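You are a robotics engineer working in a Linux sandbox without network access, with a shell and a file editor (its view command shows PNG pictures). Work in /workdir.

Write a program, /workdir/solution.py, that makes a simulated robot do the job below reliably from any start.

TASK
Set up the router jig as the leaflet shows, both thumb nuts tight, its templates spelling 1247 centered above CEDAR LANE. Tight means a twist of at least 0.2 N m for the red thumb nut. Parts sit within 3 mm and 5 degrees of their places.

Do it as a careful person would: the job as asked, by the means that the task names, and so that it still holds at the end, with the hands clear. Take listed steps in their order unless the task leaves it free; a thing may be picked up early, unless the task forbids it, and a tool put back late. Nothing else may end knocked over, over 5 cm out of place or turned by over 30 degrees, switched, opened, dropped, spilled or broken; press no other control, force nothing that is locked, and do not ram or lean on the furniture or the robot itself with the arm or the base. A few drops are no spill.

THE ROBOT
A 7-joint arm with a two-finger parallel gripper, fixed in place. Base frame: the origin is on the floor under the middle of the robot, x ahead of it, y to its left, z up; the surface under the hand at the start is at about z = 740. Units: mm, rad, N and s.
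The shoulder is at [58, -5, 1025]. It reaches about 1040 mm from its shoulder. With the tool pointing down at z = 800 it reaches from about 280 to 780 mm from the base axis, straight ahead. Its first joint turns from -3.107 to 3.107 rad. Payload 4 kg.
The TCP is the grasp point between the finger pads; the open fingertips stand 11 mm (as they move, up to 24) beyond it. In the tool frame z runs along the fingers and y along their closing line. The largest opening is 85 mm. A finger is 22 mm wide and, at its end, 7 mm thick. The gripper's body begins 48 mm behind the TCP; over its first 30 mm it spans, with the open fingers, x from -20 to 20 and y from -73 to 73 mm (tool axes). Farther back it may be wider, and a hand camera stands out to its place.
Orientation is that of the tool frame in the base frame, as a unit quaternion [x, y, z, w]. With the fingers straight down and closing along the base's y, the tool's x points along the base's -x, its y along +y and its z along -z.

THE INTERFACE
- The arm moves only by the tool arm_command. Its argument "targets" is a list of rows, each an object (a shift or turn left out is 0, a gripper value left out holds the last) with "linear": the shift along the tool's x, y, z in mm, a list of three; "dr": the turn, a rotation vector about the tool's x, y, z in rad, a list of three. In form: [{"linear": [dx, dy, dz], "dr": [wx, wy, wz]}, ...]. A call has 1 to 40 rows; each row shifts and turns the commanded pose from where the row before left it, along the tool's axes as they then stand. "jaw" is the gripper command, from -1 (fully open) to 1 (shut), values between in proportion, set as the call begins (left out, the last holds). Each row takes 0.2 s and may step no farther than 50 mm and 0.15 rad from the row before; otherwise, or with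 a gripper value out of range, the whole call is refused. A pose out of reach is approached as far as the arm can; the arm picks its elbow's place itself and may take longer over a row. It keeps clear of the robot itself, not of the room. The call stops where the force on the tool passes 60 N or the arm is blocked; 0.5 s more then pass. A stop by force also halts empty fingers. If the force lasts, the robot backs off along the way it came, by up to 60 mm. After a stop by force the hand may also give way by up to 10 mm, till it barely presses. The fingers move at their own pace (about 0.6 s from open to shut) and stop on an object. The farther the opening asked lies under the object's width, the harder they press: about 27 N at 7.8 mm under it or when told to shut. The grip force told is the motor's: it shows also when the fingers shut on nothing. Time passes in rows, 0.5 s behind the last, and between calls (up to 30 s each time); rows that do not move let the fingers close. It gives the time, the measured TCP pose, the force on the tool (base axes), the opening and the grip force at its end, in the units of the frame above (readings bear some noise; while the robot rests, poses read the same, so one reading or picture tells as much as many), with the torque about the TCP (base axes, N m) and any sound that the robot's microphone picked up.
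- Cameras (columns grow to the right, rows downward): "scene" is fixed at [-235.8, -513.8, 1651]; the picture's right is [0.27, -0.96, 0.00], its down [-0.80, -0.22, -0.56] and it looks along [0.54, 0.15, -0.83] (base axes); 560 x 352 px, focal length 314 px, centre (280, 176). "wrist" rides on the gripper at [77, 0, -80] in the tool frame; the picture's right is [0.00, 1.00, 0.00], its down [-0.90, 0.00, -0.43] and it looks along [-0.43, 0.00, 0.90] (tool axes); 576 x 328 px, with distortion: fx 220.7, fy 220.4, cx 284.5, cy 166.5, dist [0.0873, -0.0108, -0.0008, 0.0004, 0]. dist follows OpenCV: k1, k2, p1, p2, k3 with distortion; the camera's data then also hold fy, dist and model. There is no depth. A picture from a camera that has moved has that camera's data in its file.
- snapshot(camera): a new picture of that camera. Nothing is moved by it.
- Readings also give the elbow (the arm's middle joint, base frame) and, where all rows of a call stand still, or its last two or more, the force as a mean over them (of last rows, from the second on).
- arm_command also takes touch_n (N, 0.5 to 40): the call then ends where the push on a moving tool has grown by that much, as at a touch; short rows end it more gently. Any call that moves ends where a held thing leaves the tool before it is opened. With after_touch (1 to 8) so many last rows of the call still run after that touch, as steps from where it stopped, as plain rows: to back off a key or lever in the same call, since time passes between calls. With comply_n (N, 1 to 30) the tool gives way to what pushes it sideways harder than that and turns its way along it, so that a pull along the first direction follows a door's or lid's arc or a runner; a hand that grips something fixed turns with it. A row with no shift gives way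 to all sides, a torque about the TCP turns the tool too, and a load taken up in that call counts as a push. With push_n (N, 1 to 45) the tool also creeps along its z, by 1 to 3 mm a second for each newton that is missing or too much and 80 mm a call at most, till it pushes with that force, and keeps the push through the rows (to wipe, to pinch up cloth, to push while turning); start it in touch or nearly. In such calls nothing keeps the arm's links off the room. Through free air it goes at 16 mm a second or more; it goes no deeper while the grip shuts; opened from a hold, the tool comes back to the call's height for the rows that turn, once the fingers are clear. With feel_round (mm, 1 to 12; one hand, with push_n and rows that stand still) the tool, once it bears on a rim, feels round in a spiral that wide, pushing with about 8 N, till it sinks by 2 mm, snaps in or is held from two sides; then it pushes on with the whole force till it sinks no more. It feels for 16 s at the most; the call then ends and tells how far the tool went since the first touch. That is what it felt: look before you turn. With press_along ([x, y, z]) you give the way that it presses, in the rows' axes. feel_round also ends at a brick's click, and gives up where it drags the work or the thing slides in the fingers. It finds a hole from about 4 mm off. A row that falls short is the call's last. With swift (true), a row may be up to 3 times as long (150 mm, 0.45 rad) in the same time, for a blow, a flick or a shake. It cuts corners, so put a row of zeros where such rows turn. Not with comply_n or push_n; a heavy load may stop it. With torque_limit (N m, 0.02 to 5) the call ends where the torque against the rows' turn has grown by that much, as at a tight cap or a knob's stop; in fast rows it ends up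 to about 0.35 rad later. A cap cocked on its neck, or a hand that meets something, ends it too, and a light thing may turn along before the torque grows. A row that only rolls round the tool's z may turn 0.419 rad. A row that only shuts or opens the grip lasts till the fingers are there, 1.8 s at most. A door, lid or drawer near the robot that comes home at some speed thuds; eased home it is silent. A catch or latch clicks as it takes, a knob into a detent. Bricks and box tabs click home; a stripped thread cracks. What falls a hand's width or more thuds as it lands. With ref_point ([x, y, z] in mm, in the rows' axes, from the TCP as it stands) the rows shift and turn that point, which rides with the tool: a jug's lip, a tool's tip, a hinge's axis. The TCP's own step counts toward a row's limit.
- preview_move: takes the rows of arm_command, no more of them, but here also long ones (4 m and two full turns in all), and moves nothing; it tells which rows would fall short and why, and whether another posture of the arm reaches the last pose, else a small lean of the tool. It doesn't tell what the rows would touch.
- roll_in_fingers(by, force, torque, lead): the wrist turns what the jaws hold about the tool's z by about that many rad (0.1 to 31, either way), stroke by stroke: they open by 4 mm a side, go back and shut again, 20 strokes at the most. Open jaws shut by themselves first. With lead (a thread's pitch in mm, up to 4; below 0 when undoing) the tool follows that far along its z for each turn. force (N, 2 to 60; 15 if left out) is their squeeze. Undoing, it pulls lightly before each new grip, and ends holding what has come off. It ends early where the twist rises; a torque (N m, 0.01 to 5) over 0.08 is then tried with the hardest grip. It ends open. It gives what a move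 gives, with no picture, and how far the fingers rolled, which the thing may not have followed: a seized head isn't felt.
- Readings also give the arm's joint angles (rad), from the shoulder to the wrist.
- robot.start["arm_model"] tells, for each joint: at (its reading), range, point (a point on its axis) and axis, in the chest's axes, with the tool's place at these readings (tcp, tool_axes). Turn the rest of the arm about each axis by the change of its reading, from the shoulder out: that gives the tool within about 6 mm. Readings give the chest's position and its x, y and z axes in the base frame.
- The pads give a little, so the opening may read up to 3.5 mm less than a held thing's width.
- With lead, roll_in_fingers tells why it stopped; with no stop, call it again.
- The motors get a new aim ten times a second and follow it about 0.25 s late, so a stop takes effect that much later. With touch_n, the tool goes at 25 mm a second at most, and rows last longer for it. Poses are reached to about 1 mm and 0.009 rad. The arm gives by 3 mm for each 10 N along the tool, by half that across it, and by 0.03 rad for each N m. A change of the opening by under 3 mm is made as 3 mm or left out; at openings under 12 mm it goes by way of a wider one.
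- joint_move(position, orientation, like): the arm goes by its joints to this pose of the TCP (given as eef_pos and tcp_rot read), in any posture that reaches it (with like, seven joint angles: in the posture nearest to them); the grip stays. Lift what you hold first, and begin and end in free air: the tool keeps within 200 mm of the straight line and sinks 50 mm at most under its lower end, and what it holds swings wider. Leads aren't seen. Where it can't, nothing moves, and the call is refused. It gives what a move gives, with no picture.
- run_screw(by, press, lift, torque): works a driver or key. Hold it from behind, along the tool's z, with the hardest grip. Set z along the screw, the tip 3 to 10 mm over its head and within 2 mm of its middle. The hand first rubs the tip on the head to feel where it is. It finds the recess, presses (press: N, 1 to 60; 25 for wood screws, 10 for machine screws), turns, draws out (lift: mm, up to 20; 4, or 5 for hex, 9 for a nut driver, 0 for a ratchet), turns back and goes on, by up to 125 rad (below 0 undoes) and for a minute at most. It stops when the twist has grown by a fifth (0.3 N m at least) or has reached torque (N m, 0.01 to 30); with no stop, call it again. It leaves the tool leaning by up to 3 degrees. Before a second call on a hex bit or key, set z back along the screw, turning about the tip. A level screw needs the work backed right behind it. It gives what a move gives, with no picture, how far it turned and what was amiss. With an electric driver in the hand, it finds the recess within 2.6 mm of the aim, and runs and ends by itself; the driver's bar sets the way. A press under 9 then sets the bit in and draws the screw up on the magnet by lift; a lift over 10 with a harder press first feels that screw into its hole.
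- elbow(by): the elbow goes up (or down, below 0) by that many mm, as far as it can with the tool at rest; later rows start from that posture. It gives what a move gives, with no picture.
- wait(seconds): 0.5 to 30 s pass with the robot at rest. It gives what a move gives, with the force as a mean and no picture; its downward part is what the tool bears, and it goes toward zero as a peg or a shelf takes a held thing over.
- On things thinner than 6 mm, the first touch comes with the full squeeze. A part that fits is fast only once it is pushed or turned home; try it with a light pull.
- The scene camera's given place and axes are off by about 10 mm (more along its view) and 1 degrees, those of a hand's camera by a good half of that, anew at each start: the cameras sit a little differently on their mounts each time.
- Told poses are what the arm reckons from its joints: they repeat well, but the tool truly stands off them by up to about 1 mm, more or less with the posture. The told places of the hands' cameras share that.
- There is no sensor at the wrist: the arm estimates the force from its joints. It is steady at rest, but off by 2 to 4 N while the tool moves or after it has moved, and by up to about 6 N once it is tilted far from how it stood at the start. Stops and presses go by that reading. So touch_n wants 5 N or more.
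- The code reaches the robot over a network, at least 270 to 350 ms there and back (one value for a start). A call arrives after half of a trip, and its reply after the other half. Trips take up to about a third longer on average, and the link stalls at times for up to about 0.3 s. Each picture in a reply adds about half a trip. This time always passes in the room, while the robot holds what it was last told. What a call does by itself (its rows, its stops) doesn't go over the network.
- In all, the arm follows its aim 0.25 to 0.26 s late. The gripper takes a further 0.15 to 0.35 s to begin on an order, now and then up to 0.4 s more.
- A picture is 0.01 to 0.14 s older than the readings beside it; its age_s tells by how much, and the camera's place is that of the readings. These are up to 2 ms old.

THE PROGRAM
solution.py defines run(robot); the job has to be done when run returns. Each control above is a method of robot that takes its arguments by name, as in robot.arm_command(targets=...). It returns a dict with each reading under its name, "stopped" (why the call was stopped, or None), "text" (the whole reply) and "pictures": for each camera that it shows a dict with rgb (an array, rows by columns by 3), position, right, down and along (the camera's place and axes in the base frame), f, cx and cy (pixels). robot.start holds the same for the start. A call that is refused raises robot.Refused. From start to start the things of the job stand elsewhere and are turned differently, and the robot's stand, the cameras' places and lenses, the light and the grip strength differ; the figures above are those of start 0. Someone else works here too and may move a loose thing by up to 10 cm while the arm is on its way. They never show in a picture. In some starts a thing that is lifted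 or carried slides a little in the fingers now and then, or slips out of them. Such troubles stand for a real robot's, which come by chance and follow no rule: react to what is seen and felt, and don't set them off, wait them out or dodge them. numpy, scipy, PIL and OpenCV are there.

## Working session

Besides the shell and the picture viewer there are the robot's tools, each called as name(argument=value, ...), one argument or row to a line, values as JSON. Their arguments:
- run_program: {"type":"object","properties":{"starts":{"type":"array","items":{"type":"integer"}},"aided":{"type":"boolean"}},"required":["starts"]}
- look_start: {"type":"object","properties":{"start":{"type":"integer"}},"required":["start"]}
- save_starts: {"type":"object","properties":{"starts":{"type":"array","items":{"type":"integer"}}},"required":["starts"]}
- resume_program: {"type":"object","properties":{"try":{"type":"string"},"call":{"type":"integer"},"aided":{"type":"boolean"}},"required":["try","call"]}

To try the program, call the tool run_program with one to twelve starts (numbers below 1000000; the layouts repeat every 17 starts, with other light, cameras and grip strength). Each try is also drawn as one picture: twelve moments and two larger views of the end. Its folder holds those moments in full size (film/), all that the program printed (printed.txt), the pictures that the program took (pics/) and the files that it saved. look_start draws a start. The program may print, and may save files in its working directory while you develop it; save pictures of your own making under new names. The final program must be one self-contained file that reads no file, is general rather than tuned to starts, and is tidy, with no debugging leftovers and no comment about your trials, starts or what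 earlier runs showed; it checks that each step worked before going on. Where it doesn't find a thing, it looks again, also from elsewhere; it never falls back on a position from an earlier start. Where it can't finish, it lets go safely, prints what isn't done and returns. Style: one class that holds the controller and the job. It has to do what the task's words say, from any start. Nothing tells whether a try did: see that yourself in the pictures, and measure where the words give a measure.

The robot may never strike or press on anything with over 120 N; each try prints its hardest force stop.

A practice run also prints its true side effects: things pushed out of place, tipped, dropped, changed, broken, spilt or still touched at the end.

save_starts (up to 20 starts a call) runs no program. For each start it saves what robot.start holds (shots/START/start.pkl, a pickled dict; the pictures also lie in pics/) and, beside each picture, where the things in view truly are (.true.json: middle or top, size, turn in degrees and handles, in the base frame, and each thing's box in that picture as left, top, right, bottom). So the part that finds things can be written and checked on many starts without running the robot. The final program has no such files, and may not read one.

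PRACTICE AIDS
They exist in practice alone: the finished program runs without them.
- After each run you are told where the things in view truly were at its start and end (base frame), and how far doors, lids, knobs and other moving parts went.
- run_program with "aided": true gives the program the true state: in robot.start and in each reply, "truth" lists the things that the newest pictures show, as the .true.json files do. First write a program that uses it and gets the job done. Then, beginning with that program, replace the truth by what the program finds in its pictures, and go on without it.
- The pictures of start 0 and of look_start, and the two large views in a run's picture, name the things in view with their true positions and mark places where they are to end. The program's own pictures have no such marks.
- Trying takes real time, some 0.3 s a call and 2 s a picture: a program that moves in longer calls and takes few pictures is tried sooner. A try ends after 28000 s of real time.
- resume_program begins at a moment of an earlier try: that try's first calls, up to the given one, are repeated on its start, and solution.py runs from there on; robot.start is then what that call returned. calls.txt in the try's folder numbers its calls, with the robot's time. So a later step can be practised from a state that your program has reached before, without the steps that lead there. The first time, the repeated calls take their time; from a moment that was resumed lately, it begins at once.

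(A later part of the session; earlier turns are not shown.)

run_program(
  starts=[1],
)

```text
start 1: the program ran to its end; ended at 544 s after 214 calls; force stops 0; side effects: none; picture: runs/012_start1/film.png
truly, at the start (base frame, mm): router jig bed middle [483.0, 78.0, 775.0], turned -90.0 degrees; narrow pin rail middle [258.0, 82.0, 764.0], turned -90.0 degrees; wide pin rail middle [309.0, 83.0, 764.0], turned -90.0 degrees; narrow pin rail middle [360.0, 83.0, 764.0], turned -90.0 degrees; clamp bar middle [554.0, 541.0, 752.0], turned -177.0 degrees; clamp bar middle [546.0, -288.0, 753.0], turned 178.0 degrees; number one template middle [390.0, 433.0, 753.0], turned -90.0 degrees; number two template middle [406.0, -222.0, 753.0], turned 97.0 degrees; number four template middle [308.0, 373.0, 753.0], turned -90.0 degrees; number seven template middle [504.0, -293.0, 753.0], turned -4.0 degrees; letter c template middle [299.0, -243.0, 753.0], turned -158.0 degrees; letter e template middle [289.0, 537.0, 751.0], turned -66.0 degrees; letter d template middle [475.0, -225.0, 753.0], turned -92.0 degrees; letter a template middle [473.0, 373.0, 753.0], turned -90.0 degrees; letter r template middle [381.0, -347.0, 753.0], turned -57.0 degrees; letter l template middle [308.0, 433.0, 753.0], turned -90.0 degrees
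truly, at the end (base frame, mm): router jig bed middle [483.0, 78.0, 775.0], turned -90.0 degrees; narrow pin rail middle [423.0, 78.0, 787.0], turned -90.0 degrees; wide pin rail middle [483.0, 79.0, 787.0], turned -90.0 degrees; narrow pin rail middle [543.0, 79.0, 787.0], turned -90.0 degrees; clamp bar middle [483.0, 284.0, 794.0], turned -90.0 degrees; number one template middle [390.0, 433.0, 753.0], turned -90.0 degrees; number two template middle [406.0, -222.0, 753.0], turned 97.0 degrees; number four template middle [308.0, 373.0, 753.0], turned -90.0 degrees; letter e template middle [289.0, 537.0, 751.0], turned -66.0 degrees; letter d template middle [475.0, -225.0, 753.0], turned -92.0 degrees; letter a template middle [473.0, 373.0, 753.0], turned -90.0 degrees; letter l template middle [308.0, 433.0, 753.0], turned -90.0 degrees; letter a template middle [390.0, -282.0, 753.0], turned -92.0 degrees; letter n template middle [390.0, 493.0, 753.0], turned -90.0 degrees; red thumb nut middle [500.0, 525.0, 755.0], turned 54.0 degrees; number five template middle [473.0, 433.0, 753.0], turned -90.0 degrees
Traceback (most recent call last):
  File "solution.py", line 5, in run
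    try: j.work()
         ~~~~~~^^
  File "/workdir/job.py", line 955, in work
    self.set_on("clamp bar", None, self.jig @ flat(x, 0, 2 * THICK, np.pi / 2), STUD_TOP - THICK)
    ~~~~~~~~~~~^^^^^^^^^^^^^^^^^^^^^^^^^^^^^^^^^^^^^^^^^^^^^^^^^^^^^^^^^^^^^^^^^^^^^^^^^^^^^^^^^^
  File "/workdir/harness.py", line 72, in f
    try: r=getattr(RouterJigJob,name)(s,*a,**k)
           ~~~~~~~~~~~~~~~~~~~~~~~~~~^^^^^^^^^^
  File "/workdir/job.py", line 938, in set_on
    part = self.locate(kind, sign, target)
  File "/workdir/harness.py", line 72, in f
    try: r=getattr(RouterJigJob,name)(s,*a,**k)
           ~~~~~~~~~~~~~~~~~~~~~~~~~~^^^^^^^^^^
  File "/workdir/job.py", line 831, in locate
    raise Failed("it is nowhere to be seen")
job.Failed: it is nowhere to be seen
```

```bash
cd /workdir; cut -c1-230 runs/012_start1/log.txt
```

```text
CHECKPOINT 0 survey [] real 0s cpu 0s
> survey []
 > find_bed [view]
 < find_bed  [1.12, (520.00 70.00 778.00 y-90.00 t0.00)] 
   #1 8s joint_move  -> [460.8, 70.0, 984.0] F[-0.2, 0.5, 1.8] T[-0.16, -0.12, -0.02] w85.3 q3 -0.01 q7 -0.23 
   #2 snap
 > find_bed [view]
 < find_bed  [1.05, (480.00 60.00 778.00 y-90.00 t0.00)] 
   #3 14s joint_move  -> [330.5, 201.3, 923.8] F[-0.2, -0.2, 1.5] T[-0.06, -0.1, -0.16] w85.3 q3 -0.09 q7 1.25 
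   #4 snap
   #5 17s arm_command[7] {'jaw': -1.0} -> [415.3, 366.7, 923.1] F[-0.6, 0.7, 1.0] T[-0.22, -0.17, -0.05] w85.3 q3 -0.05 q7 0.94 
   #6 snap
   #7 28s joint_move  -> [367.8, 392.7, 878.3] F[-0.5, 0.7, 2.2] T[-0.09, 0.22, -0.28] w85.3 q3 -0.07 q7 -2.06 
   #8 snap
   #9 34s joint_move  -> [380.6, 424.8, 849.6] F[-0.9, 0.2, -0.1] T[-0.12, -0.19, -0.05] w85.3 q3 -0.01 q7 -0.84 
   #10 35s arm_command[1] {'jaw': -1.0} -> [380.7, 425.2, 845.2] F[0.0, 0.9, 1.6] T[-0.22, -0.09, 0.03] w85.3 q3 -0.01 q7 -0.84 
   #11 snap
   #12 37s arm_command[1]  -> [380.5, 424.9, 849.5] F[-0.1, 0.8, 0.2] T[-0.2, -0.05, -0.11] w85.3 q3 -0.01 q7 -0.84 
   #13 43s joint_move  -> [415.7, 463.5, 852.0] F[0.7, -0.5, -0.4] T[-0.06, 0.21, -0.06] w85.3 q3 0.02 q7 -2.60 
   #14 44s arm_command[1] {'jaw': -1.0} -> [415.4, 464.0, 843.7] F[0.3, -1.6, 0.3] T[0.18, 0.12, 0.02] w85.3 q3 0.02 q7 -2.60 
   #15 snap
   #16 47s arm_command[6] {'jaw': -1.0} -> [480.2, 323.8, 844.1] F[0.4, 0.0, -0.6] T[0.02, 0.13, -0.08] w85.3 q3 -0.03 q7 -2.40 
   #17 snap
   #18 50s joint_move  -> [480.3, -85.9, 843.6] F[1.0, -0.2, 0.3] T[-0.08, 0.25, -0.13] w85.3 q3 0.05 q7 -1.71 
   #19 snap
   #20 53s arm_command[6] {'jaw': -1.0} -> [329.9, -80.7, 923.9] F[0.5, 0.3, 1.2] T[0.1, 0.06, -0.06] w85.3 q3 0.06 q7 -1.68 
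   #21 snap
   #22 56s joint_move  -> [414.6, -246.8, 923.6] F[0.0, 0.4, 0.5] T[-0.1, 0.08, 0.05] w85.3 q3 0.02 q7 -1.24 
   #23 snap
   #24 60s joint_move  -> [367.3, -272.1, 878.2] F[0.5, -1.1, 1.3] T[0.16, 0.19, -0.07] w85.3 q3 0.00 q7 -0.34 
   #25 snap
   #26 66s joint_move  -> [380.6, -305.2, 862.1] F[0.0, -0.7, -0.3] T[-0.13, -0.13, -0.15] w85.3 q3 0.00 q7 0.66 
   #27 67s arm_command[1] {'jaw': -1.0} -> [380.9, -305.2, 845.7] F[0.3, -1.2, 1.2] T[-0.01, -0.01, 0.01] w85.3 q3 0.00 q7 0.66 
   #28 snap
   #29 68s arm_command[1]  -> [380.8, -305.0, 850.0] F[0.0, 0.3, -0.1] T[-0.23, -0.08, -0.16] w85.3 q3 0.00 q7 0.66 
   #30 75s joint_move  -> [414.8, -343.7, 852.8] F[-1.1, -0.4, 2.4] T[-0.24, -0.3, -0.26] w85.3 q3 0.01 q7 2.59 
   #31 76s arm_command[1] {'jaw': -1.0} -> [415.1, -343.9, 844.1] F[-0.5, -0.5, 0.7] T[-0.14, -0.08, -0.14] w85.3 q3 0.00 q7 2.59 
   #32 snap
   #33 78s arm_command[6] {'jaw': -1.0} -> [480.2, -203.9, 844.1] F[-1.3, 0.5, 0.7] T[-0.23, -0.35, -0.18] w85.3 q3 0.00 q7 2.26 
   #34 snap
   #35 82s joint_move  -> [479.2, 206.2, 843.5] F[0.0, 0.3, 1.5] T[-0.1, -0.12, -0.14] w85.3 q3 0.02 q7 1.46 
   #36 snap
 > calibrate 
 < calibrate  [<digit (472.38 433.64 759.18 y-89.82 t0.88)>, <digit (389.53 433.33 759.03 y-89.83 t1.05)>, <letter (307.67 433.05 758.95 y-89.81 t0.53)>, <letter (472.61 373.75 759.22 y-89.84 t0.47)>, <letter (389.31 493.20 759.02
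 > find_bed [view]
 < find_bed  [1.10, (480.00 80.00 778.00 y-90.00 t0.00)] 
 < fit bed <(482.96 78.56 778.47 y-89.80 t0.05) score=0.99 shares=[0.99 0.   0.55] swell=[ 0.18  0.   -0.19]> 
 > refine_mount 
 < refine_mount   mount [-8.89  6.16 -6.63] [ 0.25 -0.65  0.87] table 740.95
 < fit bed <(482.85 78.24 778.64 y-89.97 t0.01) score=1.00 shares=[1.   0.   0.52] swell=[ 0.2  0.  -0.7]> 
 > note 
 < note  [<narrow rail (360.33 83.38 767.17 y-89.64 t3.93) score=2.75>, <wide rail (309.38 83.00 766.92 y-89.65 t0.77) score=2.66>, <narrow rail (258.54 82.66 767.13 y-89.74 t3.46) score=2.64>, <clamp bar (546.84 -287.29 756.34 y8
CHECKPOINT 36 set_on [wide rail, None] real 98s cpu 12s
> set_on [wide rail, None, (482.85 78.24 788.64 y-89.97 t0.01), 33.00]
 > locate [wide rail, None, (482.85 78.24 788.64 y-89.97 t0.01)]
    #37 95s arm_command[6] {'jaw': -1.0} -> [316.8, 232.8, 839.2] F[-0.4, 0.1, 1.1] T[-0.13, -0.08, -0.24] w85.3 q3 -0.04 q7 1.31 
    #38 snap
    #39 96s arm_command[1]  -> [317.5, 233.3, 845.4] F[-0.6, -0.1, 0.6] T[-0.23, -0.13, -0.36] w85.3 q3 -0.03 q7 1.29 
    #40 107s joint_move  -> [301.9, -67.2, 845.2] F[0.8, -0.2, 0.3] T[0.11, 0.2, -0.11] w85.3 q3 0.05 q7 -1.89 
    #41 108s arm_command[1] {'jaw': -1.0} -> [302.0, -67.4, 839.1] F[0.8, -0.8, 1.2] T[0.08, 0.03, 0.01] w85.3 q3 0.07 q7 -1.91 
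    #42 snap
  > note 
  < note  [<narrow rail (360.20 83.35 767.27 y-89.64 t2.98) score=2.81>, <narrow rail (258.68 82.65 767.14 y-89.71 t3.16) score=2.77>, <wide rail (309.35 82.96 766.61 y-89.68 t0.13) score=2.60>] 
 < locate  <wide rail (309.35 82.96 766.61 y-89.68 t0.13) score=2.60> 
 > plan [<wide rail (309.35 82.96 766.61 y-89.68 t0.13) score=2.60>, (482.85 78.24 788.64 y-89.97 t0.01)]
 < plan  <hold=(-0.00 -0.00 13.62 y180.00 t0.00) opening=51 room=7.80 cost=0.38 target=(482.85 78.24 788.64 y-89.97 t0.01)> 
 > pick [<wide rail (309.35 82.96 766.61 y-89.68 t0.13) score=2.60>, <hold=(-0.00 -0.00 13.62 y180.00 t0.00) opening=51 room=7.80 cost=0.38 target=(482.85 78.24 788.64 y-89.97 t0.01)>]
    #43 112s arm_command[1]  -> [302.1, -66.9, 853.0] F[0.4, -0.6, -0.3] T[0.07, -0.05, -0.06] w85.3 q3 0.05 q7 -1.89 
    #44 122s joint_move  -> [309.4, 82.5, 851.0] F[0.2, -1.0, 1.0] T[-0.08, -0.06, -0.23] w85.3 q3 -0.03 q7 1.23 
    #45 123s arm_command[2] {'jaw': -0.2} -> [309.2, 83.1, 819.8] F[0.5, -0.1, 1.0] T[-0.02, 0.05, -0.11] w51.2 q3 -0.03 q7 1.22 
    #46 snap
  < fit wide rail <(309.50 82.89 766.63 y-89.67 t1.75) score=0.98 shares=[0.98 0.94 0.53] swell=[-0.2  -0.11  0.15]> 
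  < fit wide rail <(309.63 82.87 766.62 y-89.61 t1.75) score=1.00 shares=[1.   0.   0.49] swell=[-0.15  0.    0.17]> 
    #47 125s arm_command[2]  -> [310.3, 83.3, 797.1] F[0.3, -1.0, 0.8] T[0.12, -0.02, -0.04] w51.2 q3 -0.04 q7 1.24 
    #48 127s arm_command[6] {'touch_n': 6.0} -> [310.2, 82.5, 780.4] F[-0.1, 0.7, 1.3] T[-0.13, -0.09, 0.13] w51.2 q3 -0.04 q7 1.23 
    #49 129s arm_command[1] {'jaw': 1.0} -> [310.0, 82.5, 780.6] F[0.0, 0.2, 1.3] T[0.15, -0.02, 0.08] w43.3 q3 -0.04 q7 1.23 {'mean force': [-0.04, 0.44, 1.2]}
    #50 131s arm_command[4]  -> [310.0, 82.4, 795.3] F[-0.4, -0.9, -4.3] T[0.05, -0.06, -0.31] w43.3 q3 -0.04 q7 1.23 
 > line_up [(482.85 78.24 788.64 y-89.97 t0.01), 33.00, 0.30]
    #51 132s arm_command[3]  -> [310.2, 82.8, 850.6] F[0.0, -0.2, -4.7] T[-0.17, -0.08, -0.23] w43.3 q3 -0.03 q7 1.26 
    #52 135s arm_command[7]  -> [483.1, 78.1, 840.3] F[-0.6, -0.7, -4.4] T[0.0, -0.2, -0.09] w43.3 q3 -0.02 q7 1.37 
  > check_grip []
     #53 snap
   < fit wide rail <(483.63 78.39 826.29 y-89.73 t1.42) score=0.82 shares=[0.82 0.   0.41] swell=[-0.34  0.    0.38]> 
  < check_grip  view grip [ 0.06  0.77 14.34] [  -1.32    1.35 -179.62]
  < fit bed <(483.26 78.24 778.64 y-89.96 t0.01) score=1.00 shares=[1. 0. 0.] swell=[0.38 0.   0.  ]> 
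    #54 136s arm_command[1]  -> [482.0, 77.9, 841.0] F[-0.7, 0.3, -3.9] T[-0.2, -0.19, -0.16] w43.3 q3 -0.03 q7 1.38 
  > settle [(481.87 77.99 840.97 y89.67 t1.20), 205.00, 0.30]
     #55 138s arm_command[3]  -> [482.2, 77.8, 840.6] F[-0.7, 1.2, -4.8] T[-0.39, -0.21, -0.12] w43.3 q3 -0.03 q7 1.39 
     #56 139s arm_command[3]  -> [482.2, 77.7, 841.4] F[-1.0, 0.4, -5.3] T[-0.24, -0.23, -0.1] w43.3 q3 -0.03 q7 1.39 
     #57 141s arm_command[3]  -> [482.2, 77.7, 841.0] F[-0.7, -0.2, -4.7] T[-0.19, -0.15, -0.12] w43.3 q3 -0.04 q7 1.39 
     #58 143s arm_command[5]  -> [482.2, 77.7, 841.2] F[-0.8, 0.2, -4.8] T[-0.14, -0.08, -0.11] w43.3 q3 -0.01 q7 1.41 
     #59 145s arm_command[5]  -> [482.0, 78.2, 840.8] F[0.3, 0.5, -4.4] T[-0.17, 0.08, 0.02] w43.3 q3 -0.01 q7 1.41 
  < settle   (482.00 78.20 840.80 y89.68 t1.27)
 > lower [38.50]
    #60 149s arm_command[16] {'touch_n': 6.0} -> [482.4, 78.2, 804.4] F[-0.3, 0.0, -3.0] T[-0.13, -0.2, 0.06] w43.3 q3 -0.01 q7 1.40 {'stopped': "stopped in row 16: the force on the tool changed by as much as was asked; the comman
       TEXT stopped in row 16: the force on the tool changed by as much as was asked; the commanded pose now lies on the row's line, as far along as the tool got
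 < lower  stopped in row 16: the force on the tool changed by as much as was asked; the commanded pose now lies on the row's line, as far along as the tool got 
 > check_grip []
    #61 snap
  < fit wide rail <(482.86 78.77 790.15 y-89.99 t0.90) score=0.96 shares=[0.96 0.   0.36] swell=[-0.25  0.    0.29]> 
 < check_grip  view grip [ 0.09  0.5  14.37] [  -2.72    1.21 -179.77]
 > release []
    #62 151s arm_command[1] {'jaw': -0.18} -> [482.2, 79.2, 804.4] F[-0.1, -1.0, 2.4] T[0.1, -0.14, -0.12] w49.6 q3 -0.01 q7 1.40 {'mean force': [-0.48, -0.61, 0.73]}
    #63 153s arm_command[5]  -> [481.9, 78.9, 843.9] F[-0.1, 0.4, 0.9] T[-0.24, -0.01, -0.33] w49.6 q3 -0.02 q7 1.40 
 < release  <wide rail (483.08 78.51 790.04 y-89.96 t0.85)> 
   #64 154s arm_command[1]  -> [482.2, 78.0, 847.3] F[-0.5, -0.2, -0.1] T[-0.13, -0.04, -0.17] w49.6 q3 -0.02 q7 1.40 
   #65 157s arm_command[7] {'jaw': -1.0} -> [491.8, 229.3, 844.1] F[-1.3, 0.4, 1.2] T[-0.12, -0.27, -0.14] w85.3 q3 -0.16 q7 1.28 
   #66 snap
   #67 167s joint_move  -> [474.6, -71.7, 850.7] F[0.5, -0.7, 0.4] T[0.12, 0.15, 0.03] w85.3 q3 0.02 q7 -1.76 
   #68 snap
 < fit wide rail <(482.89 78.88 789.60 y-90.07 t0.39) score=0.99 shares=[0.99 0.81 0.55] swell=[-0.35 -0.78  0.16]> 
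CHECKPOINT 68 set_on [narrow rail, None] real 228s cpu 14s
> set_on [narrow rail, None, (542.85 78.28 788.64 y-89.97 t0.01), 20.00]
 > locate [narrow rail, None, (542.85 78.28 788.64 y-89.97 t0.01)]
    #69 178s joint_move  -> [367.9, 233.5, 846.2] F[0.6, 0.7, 0.3] T[-0.13, 0.11, -0.13] w85.3 q3 -0.05 q7 1.33 
    #70 179s arm_command[1] {'jaw': -1.0} -> [368.0, 233.5, 838.6] F[-1.2, 0.1, 1.7] T[-0.15, -0.17, -0.01] w85.3 q3 -0.05 q7 1.33 
    #71 snap
    #72 180s arm_command[1]  -> [368.0, 233.5, 846.0] F[-0.6, -0.2, 1.2] T[-0.05, 0.04, -0.12] w85.3 q3 -0.05 q7 1.32 
    #73 190s joint_move  -> [353.1, -67.2, 845.1] F[-0.2, 0.3, -0.6] T[-0.15, -0.05, 0.0] w85.3 q3 0.01 q7 -1.87 
    #74 192s arm_command[1] {'jaw': -1.0} -> [352.7, -66.5, 838.4] F[0.3, -0.3, 0.0] T[-0.04, -0.03, 0.09] w85.3 q3 0.02 q7 -1.89 
    #75 snap
  > note 
  < note  [<narrow rail (360.47 83.30 767.64 y-89.69 t1.37) score=2.72>, <narrow rail (258.76 82.68 766.92 y-89.96 t1.39) score=2.44>] 
 < locate  <narrow rail (360.47 83.30 767.64 y-89.69 t1.37) score=2.72> 
 > plan [<narrow rail (360.47 83.30 767.64 y-89.69 t1.37) score=2.72>, (542.85 78.28 788.64 y-89.97 t0.01)]
 < plan  <hold=(-0.00 -0.00 15.60 y180.00 t0.00) opening=22 room=17.15 cost=0.49 target=(542.85 78.28 788.64 y-89.97 t0.01)> 
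 > pick [<narrow rail (360.47 83.30 767.64 y-89.69 t1.37) score=2.72>, <hold=(-0.00 -0.00 15.60 y180.00 t0.00) opening=22 room=17.15 cost=0.49 target=(542.85 78.28 788.64 y-89.97 t0.01)>]
    #76 194s arm_command[1]  -> [352.8, -66.9, 854.6] F[-0.3, -0.7, 0.4] T[0.02, -0.06, -0.27] w85.3 q3 0.01 q7 -1.85 
    #77 204s joint_move  -> [361.7, 82.6, 852.9] F[-0.7, 0.1, 1.3] T[-0.12, -0.19, -0.2] w85.3 q3 -0.01 q7 1.32 
    #78 205s arm_command[2] {'jaw': 0.48} -> [361.7, 83.5, 822.6] F[-0.6, 0.4, 0.8] T[-0.25, -0.09, 0.02] w21.6 q3 -0.01 q7 1.32 
    #79 snap
  < fit narrow rail <(360.51 83.24 767.31 y-89.68 t1.04) score=0.99 shares=[0.99 0.94 0.81] swell=[-0.11  0.04  0.4 ]> 
  < fit narrow rail <(360.58 83.21 767.28 y-89.61 t1.04) score=1.00 shares=[1.   0.   0.77] swell=[-0.12  0.    0.5 ]> 
    #80 207s arm_command[2]  -> [360.7, 83.2, 799.5] F[0.0, -0.5, 0.0] T[-0.08, -0.02, -0.05] w21.6 q3 -0.00 q7 1.30 
    #81 209s arm_command[6] {'touch_n': 6.0} -> [361.8, 83.7, 782.6] F[-0.3, -0.2, 0.9] T[-0.05, -0.12, 0.09] w21.6 q3 -0.00 q7 1.30 
    #82 210s arm_command[1] {'jaw': 1.0} -> [361.6, 83.7, 782.5] F[-0.3, 0.1, 1.7] T[0.12, -0.13, 0.09] w14.0 q3 -0.01 q7 1.31 {'mean force': [-0.19, 0.24, 1.67]}
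    #83 212s arm_command[4]  -> [361.3, 83.5, 798.3] F[-1.0, 0.2, -1.5] T[-0.14, -0.29, -0.18] w14.0 q3 -0.01 q7 1.31 
 > line_up [(542.85 78.28 788.64 y-89.97 t0.01), 20.00, 0.30]
    #84 214s arm_command[3]  -> [361.5, 83.1, 850.9] F[-0.2, -0.5, -1.8] T[0.02, -0.08, -0.11] w14.0 q3 -0.02 q7 1.30 
    #85 216s arm_command[9]  -> [543.5, 78.3, 828.1] F[0.7, 0.7, -0.4] T[-0.16, -0.02, 0.09] w14.0 q3 0.00 q7 1.41 
  > check_grip []
     #86 snap
   < fit narrow rail <(543.62 78.07 812.18 y-90.18 t0.58) score=0.79 shares=[0.79 0.   0.63] swell=[-0.27  0.    0.65]> 
  < check_grip  view grip [-0.91  0.23 15.74] [  -0.45    1.08 -179.9 ]
  < fit bed <(483.56 78.24 778.64 y-89.92 t0.01) score=1.00 shares=[1. 0. 0.] swell=[0.14 0.   0.  ]> 
    #87 218s arm_command[1]  -> [542.5, 79.0, 828.9] F[0.3, -0.2, -0.3] T[0.02, -0.01, 0.0] w14.0 q3 -0.00 q7 1.41 
  > settle [(542.43 79.12 829.38 y89.94 t0.74), 205.00, 0.30]
     #88 220s arm_command[3]  -> [542.8, 78.8, 829.4] F[-0.7, -0.3, -0.8] T[-0.01, -0.14, -0.15] w14.0 q3 0.00 q7 1.41 
     #89 221s arm_command[3]  -> [542.7, 78.6, 828.8] F[-0.4, 0.5, -1.2] T[-0.1, -0.18, -0.19] w14.0 q3 -0.00 q7 1.41 
     #90 223s arm_command[5]  -> [542.9, 79.1, 828.9] F[0.1, 0.6, -1.7] T[-0.15, 0.1, -0.09] w14.0 q3 -0.01 q7 1.41 
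     #91 225s arm_command[5]  -> [542.5, 79.5, 829.1] F[-0.8, 0.8, -1.0] T[-0.12, -0.05, -0.02] w14.0 q3 -0.01 q7 1.41 
     #92 227s arm_command[5]  -> [542.1, 79.1, 829.0] F[-0.3, 0.0, -1.5] T[-0.23, -0.08, -0.08] w14.0 q3 0.02 q7 1.43 
     #93 228s arm_command[5]  -> [542.8, 79.2, 828.9] F[0.1, 0.0, -0.6] T[-0.1, -0.02, -0.12] w14.0 q3 0.02 q7 1.43 
     #94 230s arm_command[5]  -> [542.9, 79.4, 829.1] F[-0.5, -0.5, -1.3] T[-0.01, 0.04, -0.22] w14.0 q3 0.01 q7 1.42 
     #95 232s arm_command[5]  -> [542.6, 79.9, 828.3] F[0.1, 0.2, -0.6] T[-0.08, 0.08, 0.0] w14.0 q3 0.01 q7 1.42 
     #96 234s arm_command[5]  -> [542.7, 79.9, 828.3] F[-0.6, 0.5, -0.3] T[-0.1, -0.14, -0.07] w14.0 q3 0.01 q7 1.42 
     #97 236s arm_command[5]  -> [542.4, 79.1, 828.9] F[0.1, 1.1, -0.7] T[-0.15, 0.12, -0.11] w14.0 q3 0.01 q7 1.42 
  < settle   (542.40 79.10 828.90 y90.00 t0.67)
 > lower [25.50]
    #98 239s arm_command[11] {'touch_n': 6.0} -> [542.6, 79.2, 805.7] F[-0.9, -0.1, 3.1] T[-0.22, -0.05, -0.15] w14.0 q3 0.01 q7 1.42 
 > check_grip []
    #99 snap
  < fit narrow rail <(543.13 78.56 790.06 y-89.88 t0.44) score=1.00 shares=[1.   0.   0.64] swell=[-0.3   0.    0.63]> 
 < check_grip  view grip [-0.95  0.35 15.74] [  -0.17    1.69 -179.84]
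 > release []
    #100 242s arm_command[1] {'jaw': 0.51} -> [542.5, 79.2, 805.7] F[-0.2, 0.1, 1.3] T[-0.07, -0.08, -0.11] w21.6 q3 0.01 q7 1.42 {'mean force': [-0.11, 0.13, 1.3]}
    #101 244s arm_command[5]  -> [543.3, 79.3, 844.5] F[-0.6, -0.1, 0.1] T[-0.17, -0.21, -0.26] w21.6 q3 0.00 q7 1.41 
 < release  <narrow rail (543.15 78.27 789.96 y-89.85 t0.35)> 
   #102 245s arm_command[1]  -> [542.7, 79.4, 849.6] F[-0.6, 1.0, 0.0] T[-0.28, -0.1, -0.25] w21.6 q3 0.00 q7 1.41 
   #103 247s arm_command[7] {'jaw': -1.0} -> [552.1, 228.3, 846.1] F[-0.7, -0.1, 0.7] T[-0.09, -0.1, -0.08] w85.3 q3 -0.13 q7 1.31 
< truncated lines 172-190 >
...-0.7, 0.1, 0.8] T[-0.06, -0.13, -0.37] w85.3 q3 0.02 q7 2.59 
    #113 292s joint_move  -> [258.3, 91.3, 858.4] F[0.5, -0.3, 0.3] T[0.06, 0.06, -0.03] w85.3 q3 0.05 q7 -2.61 
    #114 294s arm_command[2] {'jaw': 0.48} -> [258.0, 90.9, 825.0] F[0.6, -0.2, 0.7] T[-0.05, -0.15, 0.11] w21.6 q3 0.04 q7 -2.70 
    #115 snap
  < fit narrow rail <(258.48 82.67 767.45 y-89.65 t0.19) score=1.00 shares=[1.   1.   0.64] swell=[-0.13 -0.04  0.33]> 
  < fit narrow rail <(258.48 82.76 767.46 y-89.61 t0.21) score=1.00 shares=[1.   0.   0.78] swell=[-0.12  0.    0.34]> 
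    #116 296s arm_command[2]  -> [258.2, 91.0, 802.5] F[-0.7, -0.6, 0.2] T[-0.03, -0.15, 0.08] w21.6 q3 0.07 q7 -2.74 
    #117 298s arm_command[6] {'touch_n': 6.0} -> [258.1, 90.8, 785.1] F[0.4, 0.5, 0.9] T[-0.19, -0.05, -0.05] w21.6 q3 0.10 q7 -2.77 
    #118 299s arm_command[1] {'jaw': 1.0} -> [258.1, 91.0, 785.2] F[0.1, 0.7, 0.9] T[-0.14, -0.12, -0.06] w14.0 q3 0.10 q7 -2.77 {'mean force': [0.18, 0.57, 1.02]}
    #119 301s arm_command[4]  -> [259.0, 91.0, 800.1] F[0.1, -0.9, -2.2] T[0.02, -0.11, -0.09] w14.0 q3 0.08 q7 -2.74 
 > line_up [(422.85 78.21 788.64 y-89.97 t0.01), 20.00, 0.30]
    #120 303s arm_command[3]  -> [257.9, 90.8, 854.0] F[0.5, -0.2, -2.0] T[-0.09, 0.01, -0.16] w14.0 q3 0.04 q7 -2.63 
    #121 305s arm_command[8]  -> [422.2, 86.8, 831.1] F[-0.7, -0.4, -0.2] T[-0.05, -0.15, 0.0] w14.0 q3 0.12 q7 -2.32 
  > check_grip []
     #122 snap
   < fit narrow rail <(422.55 78.25 813.10 y-90.08 t0.47) score=0.91 shares=[0.91 0.   0.54] swell=[-0.17  0.   -0.  ]> 
  < check_grip  view grip [ 1.38  0.26 19.77] [-0.03 20.04  0.09]
  < fit bed <(483.67 78.24 778.64 y-89.98 t0.01) score=0.96 shares=[0.96 0.   0.  ] swell=[1. 0. 0.]> 
    #123 307s arm_command[1]  -> [422.8, 86.3, 831.4] F[-0.6, -0.7, -0.7] T[-0.09, -0.18, -0.09] w14.0 q3 0.12 q7 -2.30 
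  > settle [(423.10 86.29 831.74 y-90.06 t20.05), 205.00, 0.30]
     #124 308s arm_command[3]  -> [422.6, 86.4, 831.3] F[-0.9, -0.7, -1.3] T[-0.06, -0.16, 0.01] w14.0 q3 0.12 q7 -2.30 
     #125 310s arm_command[3]  -> [422.8, 86.8, 831.4] F[1.1, -0.6, -1.6] T[-0.05, 0.16, -0.12] w14.0 q3 0.12 q7 -2.29 
     #126 311s arm_command[3]  -> [422.9, 86.6, 831.9] F[1.2, -0.2, -1.1] T[0.06, 0.17, -0.06] w14.0 q3 0.12 q7 -2.30 
     #127 313s arm_command[5]  -> [423.0, 86.3, 831.2] F[0.9, 0.0, -0.8] T[0.06, 0.18, 0.06] w14.0 q3 0.12 q7 -2.30 
  < settle   (423.00 86.30 831.20 y-90.13 t20.11)
 > lower [25.50]
    #128 316s arm_command[11] {'touch_n': 6.0} -> [423.1, 86.4, 808.2] F[0.4, -0.4, 0.7] T[-0.23, 0.01, 0.23] w14.0 q3 0.13 q7 -2.32 {'stopped': "stopped in row 11: the force on the tool changed by as much as was asked; the comman
       TEXT stopped in row 11: the force on the tool changed by as much as was asked; the commanded pose now lies on the row's line, as far along as the tool got
 < lower  stopped in row 11: the force on the tool changed by as much as was asked; the commanded pose now lies on the row's line, as far along as the tool got 
 > check_grip []
    #129 snap
  < fit narrow rail <(422.81 78.04 789.69 y-89.88 t0.78) score=0.92 shares=[0.92 0.   0.67] swell=[-0.21  0.    0.17]> 
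 < check_grip  view grip [ 1.2   0.39 20.01] [ 0.59 19.88  0.05]
 > release []
    #130 318s arm_command[1] {'jaw': 0.51} -> [423.1, 86.5, 808.2] F[0.6, -0.4, 0.5] T[-0.27, 0.03, 0.23] w21.6 q3 0.13 q7 -2.32 {'mean force': [0.53, -0.39, 0.52]}
    #131 320s arm_command[5]  -> [422.5, 85.9, 848.3] F[-0.5, 0.2, 0.3] T[-0.14, -0.17, -0.16] w21.6 q3 0.13 q7 -2.28 
 < release  <narrow rail (422.79 78.39 789.82 y-89.89 t0.86)> 
   #132 322s arm_command[1]  -> [422.6, 86.1, 863.8] F[-0.4, -0.3, 0.0] T[-0.09, -0.2, -0.17] w21.6 q3 0.13 q7 -2.26 
   #133 333s joint_move  -> [431.5, 229.2, 863.3] F[-0.6, 1.4, 1.4] T[-0.49, -0.08, -0.23] w21.6 q3 -0.04 q7 1.34 
   #134 335s arm_command[1] {'jaw': -1.0} -> [430.9, 228.8, 846.6] F[-0.9, 0.0, 1.1] T[-0.12, -0.08, -0.17] w85.3 q3 -0.05 q7 1.35 
   #135 snap
   #136 345s joint_move  -> [413.9, -71.9, 848.5] F[-0.6, 0.2, 0.7] T[-0.18, -0.13, -0.08] w85.3 q3 0.03 q7 -1.79 
   #137 snap
 < fit narrow rail <(422.98 78.31 790.49 y-89.99 t0.47) score=0.99 shares=[0.99 0.84 0.83] swell=[-0.19 -0.48  0.42]> 
CHECKPOINT 137 set_on [clamp bar, None] real 486s cpu 15s
> set_on [clamp bar, None, (482.74 283.25 798.62 y0.03 t0.01), 23.00]
 > locate [clamp bar, None, (482.74 283.25 798.62 y0.03 t0.01)]
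    #138 354s joint_move  -> [491.8, -293.8, 843.9] F[-0.6, 0.5, 2.0] T[-0.32, -0.07, -0.12] w85.3 q3 -0.01 q7 0.75 
    #139 snap
  > note 
  < note  [<thumb nut (449.39 -351.46 759.93 y-0.01 t1.89) score=1.00>, <digit 7 (503.73 -293.08 758.80 y-3.53 t0.84) score=0.98>] 
    #140 360s joint_move  -> [391.2, 394.3, 916.7] F[-0.9, 0.0, 1.0] T[-0.23, -0.28, -0.1] w85.3 q3 -0.03 q7 0.88 
    #141 snap
    #142 362s arm_command[6] {'jaw': -1.0} -> [391.6, 223.1, 916.6] F[-0.6, 1.2, 1.5] T[-0.35, 0.06, -0.21] w85.3 q3 -0.06 q7 1.26 
    #143 snap
    #144 374s joint_move  -> [374.2, 133.2, 916.2] F[-0.2, -1.0, 0.0] T[-0.03, -0.03, -0.02] w85.3 q3 0.03 q7 -2.23 
    #145 snap
    #146 377s joint_move  -> [373.9, -67.5, 916.5] F[0.0, -0.6, 0.5] T[0.06, 0.01, 0.12] w85.3 q3 0.02 q7 -1.71 
    #147 snap
    #148 380s joint_move  -> [374.3, -237.2, 916.7] F[-0.3, 0.3, 0.9] T[-0.13, 0.0, -0.06] w85.3 q3 -0.00 q7 -1.22 
    #149 snap
  > note 
  < note  [<clamp bar (547.06 -287.61 756.22 y87.79 t0.63) score=1.92>, <clamp bar (429.43 202.94 752.52 y91.28 t13.64) score=1.44>, <thumb nut (450.98 -350.01 764.60 y-0.01 t2.74) score=1.00>, <digit 7 (503.33 -293.17 758.79 y-3.
    #150 386s joint_move  -> [374.9, 192.8, 841.8] F[0.3, -0.4, 2.0] T[0.02, -0.04, -0.02] w85.3 q3 0.01 q7 -0.89 
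    #151 snap
  > note 
  < note  [<letter A (472.56 374.02 757.96 y-90.60 t0.86) score=0.99>, <letter M (389.43 373.93 758.03 y-89.74 t0.26) score=0.96>] 
    #152 393s joint_move  -> [491.8, -294.5, 844.3] F[0.9, 0.7, 0.2] T[-0.14, 0.2, -0.11] w85.3 q3 -0.03 q7 0.76 
    #153 snap
  > note 
  < note  [<thumb nut (449.52 -351.29 760.15 y0.00 t0.52) score=1.00>, <digit 7 (503.59 -293.00 758.59 y-3.19 t2.17) score=0.98>] 
    #154 400s joint_move  -> [444.4, -316.9, 916.5] F[-0.2, 0.3, 0.4] T[-0.15, -0.07, -0.09] w85.3 q3 0.05 q7 -1.08 
    #155 snap
    #156 403s arm_command[6] {'jaw': -1.0} -> [444.1, -146.8, 916.6] F[-0.2, -0.5, 0.6] T[0.0, -0.22, 0.02] w85.3 q3 0.02 q7 -1.50 
    #157 snap
    #158 406s arm_command[7] {'jaw': -1.0} -> [443.9, 33.2, 916.8] F[0.6, -1.1, -0.3] T[0.04, -0.21, -0.03] w85.3 q3 -0.07 q7 -1.98 
    #159 snap
    #160 418s joint_move  -> [461.6, 123.5, 916.9] F[0.8, 0.0, 0.6] T[-0.16, 0.1, -0.07] w85.3 q3 -0.05 q7 1.56 
    #161 snap
    #162 420s arm_command[7] {'jaw': -1.0} -> [461.3, 304.0, 916.4] F[-0.3, 0.4, 1.0] T[-0.28, -0.15, -0.11] w85.3 q3 -0.05 q7 1.14 
    #163 snap
    #164 423s arm_command[6] {'jaw': -1.0} -> [461.3, 473.2, 916.1] F[-0.5, 0.7, 0.5] T[-0.15, -0.11, -0.18] w85.3 q3 -0.04 q7 0.83 
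    #165 snap
  > note 
  < note  [<clamp bar (554.41 542.34 755.49 y92.76 t6.43) score=1.93>, <thumb nut (451.26 -350.65 768.60 y-0.06 t7.49) score=1.00>, <thumb nut (498.53 525.87 768.21 y0.04 t3.11) score=1.00>, <letter L (307.73 433.43 758.32 y-89.79
    #166 432s joint_move  -> [500.4, 531.0, 843.3] F[0.7, 0.4, 0.7] T[-0.14, 0.2, -0.21] w85.3 q3 0.02 q7 -0.95 
    #167 snap
  > note 
  < note  [<clamp bar (553.57 542.16 755.94 y92.90 t8.72) score=1.64>, <thumb nut (498.23 525.40 759.85 y-0.04 t3.70) score=0.98>] 
 < locate  <clamp bar (553.57 542.16 755.94 y92.90 t8.72) score=1.64> 
 > plan [<clamp bar (553.57 542.16 755.94 y92.90 t8.72) score=1.64>, (482.74 283.25 798.62 y0.03 t0.01)]
 < plan  <hold=(-4.73 -0.00 17.01 y180.00 t11.46) opening=32 room=8.06 cost=2.30 target=(482.74 283.25 798.62 y-179.97 t0.01)> 
 > pick [<clamp bar (553.57 542.16 755.94 y92.90 t8.72) score=1.64>, <hold=(-4.73 -0.00 17.01 y180.00 t11.46) opening=32 room=8.06 cost=2.30 target=(482.74 283.25 798.62 y-179.97 t0.01)>]
    #168 434s arm_command[1]  -> [500.1, 530.7, 853.0] F[-0.7, 0.2, 1.1] T[-0.09, -0.05, -0.26] w85.3 q3 0.02 q7 -0.95 
    #169 439s joint_move  -> [547.1, 542.5, 855.8] F[0.4, -0.3, 1.2] T[-0.21, 0.18, -0.19] w85.3 q3 0.04 q7 -2.33 
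    #170 441s arm_command[3] {'jaw': 0.25} -> [547.0, 542.8, 812.6] F[-0.4, 1.4, 1.4] T[-0.24, -0.05, -0.15] w32.3 q3 0.04 q7 -2.33 
    #171 snap
  < fit clamp bar <(553.68 542.40 757.07 y92.83 t5.60) score=0.72 shares=[0.72 0.93 0.  ] swell=[ 0.05 -0.07  0.  ]> 
  < fit clamp bar <(553.68 542.41 757.10 y92.83 t5.57) score=0.70 shares=[0.7  0.92 0.  ] swell=[-0.   -0.02  0.  ]> 
    #172 443s arm_command[2]  -> [553.9, 541.5, 791.7] F[0.1, 0.9, 1.4] T[-0.27, 0.0, -0.12] w32.3 q3 0.00 q7 -2.30 
    #173 445s arm_command[6] {'touch_n': 6.0} -> [553.3, 538.9, 773.9] F[0.4, -0.5, 2.4] T[0.02, 0.06, -0.04] w32.3 q3 0.00 q7 -2.30 
    #174 446s arm_command[1] {'jaw': 1.0} -> [553.2, 539.0, 774.6] F[0.1, -0.4, 2.4] T[-0.01, 0.01, -0.03] w23.9 q3 0.00 q7 -2.30 {'mean force': [0.27, -0.47, 2.36]}
    #175 448s arm_command[4]  -> [553.6, 539.2, 789.0] F[-0.5, 0.1, -0.5] T[-0.08, -0.04, -0.2] w23.9 q3 0.00 q7 -2.30 
 > line_up [(482.74 283.25 798.62 y-179.97 t0.01), 23.00, 0.30]
    #176 450s arm_command[4]  -> [553.2, 539.2, 864.0] F[-0.3, 0.0, 0.1] T[-0.15, -0.06, -0.17] w23.9 q3 0.01 q7 -2.31 
    #177 456s joint_move  -> [487.9, 283.2, 855.6] F[0.3, 0.2, 0.2] T[-0.09, 0.01, 0.02] w23.9 q3 -0.02 q7 -0.49 
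    #178 457s arm_command[1]  -> [487.7, 282.6, 843.9] F[-0.5, 0.9, -0.1] T[-0.25, -0.17, 0.16] w23.9 q3 -0.02 q7 -0.48 
  > check_grip []
     #179 snap
   < fit clamp bar <(482.73 282.69 827.47 y-179.89 t1.03) score=0.72 shares=[0.72 0.97 0.  ] swell=[-0.31 -0.3   0.  ]> 
  < check_grip  view grip [-1.67  0.16 17.19] [  19.66   -0.19 -178.66]
    #180 459s arm_command[1]  -> [488.8, 283.8, 842.8] F[-0.1, -0.4, 0.3] T[-0.19, -0.12, 0.0] w23.9 q3 -0.02 q7 -0.48 
  > settle [(488.11 283.36 843.03 y-0.22 t12.56), 60.00, 0.30]
     #181 461s arm_command[5]  -> [487.5, 283.2, 843.3] F[-1.0, 0.0, -0.2] T[-0.05, -0.24, 0.04] w23.9 q3 -0.02 q7 -0.48 
     #182 463s arm_command[5]  -> [487.5, 283.2, 842.9] F[-0.7, 0.6, 1.1] T[-0.18, -0.2, -0.02] w23.9 q3 -0.02 q7 -0.48 
     #183 464s arm_command[5]  -> [488.1, 283.2, 843.2] F[0.5, 1.0, 0.5] T[-0.22, 0.04, 0.05] w23.9 q3 -0.02 q7 -0.48 
  < settle   (488.10 283.20 843.20 y-0.12 t12.40)
 > lower [28.50]
    #184 468s arm_command[12] {'touch_n': 6.0} -> [488.5, 283.8, 816.8] F[-1.0, -1.2, 3.2] T[-0.13, -0.36, 0.1] w23.9 q3 -0.02 q7 -0.47 
 > check_grip []
    #185 snap
  < fit clamp bar <(482.81 283.71 799.88 y-179.92 t0.26) score=0.50 shares=[0.5  0.84 0.  ] swell=[ 0.01 -0.66  0.  ]> 
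 < check_grip  view grip [-2.    0.27 17.76] [  18.91   -0.44 -178.83]
 > release []
    #186 470s arm_command[1] {'jaw': 0.27} -> [487.8, 283.1, 814.8] F[0.2, -0.4, -0.4] T[-0.23, -0.15, 0.01] w31.2 q3 -0.02 q7 -0.47 {'mean force': [-0.14, -0.48, 0.57]}
    #187 472s arm_command[5]  -> [488.2, 283.7, 854.6] F[-0.6, -1.3, 0.0] T[0.0, -0.19, -0.27] w31.2 q3 -0.02 q7 -0.48 
 < release  <clamp bar (482.87 283.54 799.84 y-179.91 t0.31)> 
   #188 478s joint_move  -> [492.3, 229.0, 887.3] F[-1.4, 0.2, 1.6] T[-0.25, -0.24, -0.15] w31.2 q3 -0.04 q7 1.34 
   #189 480s arm_command[1] {'jaw': -1.0} -> [492.1, 228.8, 887.8] F[-0.8, 0.8, 0.1] T[-0.31, -0.23, -0.18] w85.3 q3 -0.04 q7 1.34 {'mean force': [-0.9, 0.54, 0.46]}
   #190 snap
 < fit clamp bar <(483.36 283.77 798.00 y-179.92 t1.35) score=0.76 shares=[0.76 0.85 0.  ] swell=[ 0.08 -0.83  0.  ]> 
CHECKPOINT 190 set_on [clamp bar, None] real 690s cpu 20s
> set_on [clamp bar, None, (482.96 -126.75 798.66 y0.03 t0.01), 23.00]
 > locate [clamp bar, None, (482.96 -126.75 798.66 y0.03 t0.01)]
    #191 484s joint_move  -> [391.6, 393.7, 916.6] F[0.0, -0.6, 1.1] T[-0.04, -0.11, -0.14] w85.3 q3 -0.05 q7 0.87 
    #192 snap
    #193 486s arm_command[6] {'jaw': -1.0} -> [391.3, 223.1, 916.8] F[-0.2, 0.5, 0.8] T[-0.23, 0.01, -0.1] w85.3 q3 -0.05 q7 1.28 
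    #194 snap
    #195 498s joint_move  -> [374.0, 133.0, 916.2] F[-0.6, 1.0, 0.0] T[-0.28, -0.02, -0.12] w85.3 q3 0.04 q7 -2.23 
    #196 snap
    #197 501s joint_move  -> [374.1, -67.2, 916.3] F[0.3, -0.1, -0.2] T[-0.05, 0.1, 0.01] w85.3 q3 0.01 q7 -1.73 
    #198 snap
    #199 504s joint_move  -> [374.0, -237.3, 915.9] F[0.0, 0.3, 0.6] T[-0.08, -0.07, -0.11] w85.3 q3 0.01 q7 -1.23 
    #200 snap
  > note 
  < note  [<clamp bar (547.26 -287.44 756.09 y87.96 t2.63) score=1.95>, <letter L (308.05 433.30 760.88 y-89.79 t1.47) score=0.99>, <digit 7 (503.42 -292.81 758.80 y-3.70 t0.55) score=0.98>, <letter A (472.48 373.27 759.49 y-89.73
    #201 513s joint_move  -> [492.1, -294.1, 843.3] F[0.0, 0.8, 1.0] T[-0.35, 0.0, -0.1] w85.3 q3 -0.03 q7 0.75 
    #202 snap
  > note 
  < note  [<thumb nut (449.89 -351.03 760.45 y0.01 t1.69) score=0.98>, <digit 7 (503.89 -292.81 759.06 y-3.54 t1.70) score=0.98>] 
    #203 520s joint_move  -> [444.1, -316.8, 916.2] F[-0.4, -0.4, 1.1] T[-0.02, -0.11, -0.14] w85.3 q3 0.06 q7 -1.08 
    #204 snap
    #205 523s arm_command[6] {'jaw': -1.0} -> [443.7, -147.3, 916.6] F[-0.3, -0.2, 0.7] T[0.04, -0.27, 0.15] w85.3 q3 0.03 q7 -1.50 
    #206 snap
    #207 526s arm_command[7] {'jaw': -1.0} -> [443.9, 33.2, 917.4] F[1.5, -0.4, 0.4] T[-0.12, 0.01, -0.23] w85.3 q3 -0.07 q7 -1.98 
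    #208 snap
    #209 537s joint_move  -> [461.0, 123.3, 916.3] F[0.5, 0.7, 0.2] T[-0.22, 0.1, -0.13] w85.3 q3 -0.06 q7 1.56 
    #210 snap
    #211 540s arm_command[7] {'jaw': -1.0} -> [461.2, 304.6, 916.4] F[0.4, 0.1, 1.8] T[-0.09, -0.12, -0.21] w85.3 q3 -0.06 q7 1.13 
    #212 snap
    #213 543s arm_command[6] {'jaw': -1.0} -> [461.1, 473.2, 916.1] F[-0.6, 0.8, 0.4] T[-0.43, -0.16, -0.22] w85.3 q3 -0.02 q7 0.84 
    #214 snap
  > note 
  < note  [<thumb nut (451.38 -350.48 768.35 y0.05 t11.11) score=1.00>, <thumb nut (498.56 525.72 767.96 y0.03 t2.51) score=1.00>, <letter L (307.76 433.30 759.33 y-89.81 t0.15) score=0.99>, <digit 7 (503.39 -293.07 759.27 y-3.59 
  FAILED in locate : it is nowhere to be seen
 FAILED in set_on : it is nowhere to be seen
Traceback (most recent call last):
  File "solution.py", line 5, in run
    try: j.work()
         ~~~~~~^^
  File "/workdir/job.py", line 955, in work
    self.set_on("clamp bar", None, self.jig @ flat(x, 0, 2 * THICK, np.pi / 2), STUD_TOP - THICK)
    ~~~~~~~~~~~^^^^^^^^^^^^^^^^^^^^^^^^^^^^^^^^^^^^^^^^^^^^^^^^^^^^^^^^^^^^^^^^^^^^^^^^^^^^^^^^^^
  File "/workdir/harness.py", line 72, in f
    try: r=getattr(RouterJigJob,name)(s,*a,**k)
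           ~~~~~~~~~~~~~~~~~~~~~~~~~~^^^^^^^^^^
  File "/workdir/job.py", line 938, in set_on
    part = self.locate(kind, sign, target)
  File "/workdir/harness.py", line 72, in f
    try: r=getattr(RouterJigJob,name)(s,*a,**k)
           ~~~~~~~~~~~~~~~~~~~~~~~~~~^^^^^^^^^^
  File "/workdir/job.py", line 831, in locate
    raise Failed("it is nowhere to be seen")
job.Failed: it is nowhere to be seen
CHECKPOINT 214 end real 777s cpu 24s
```

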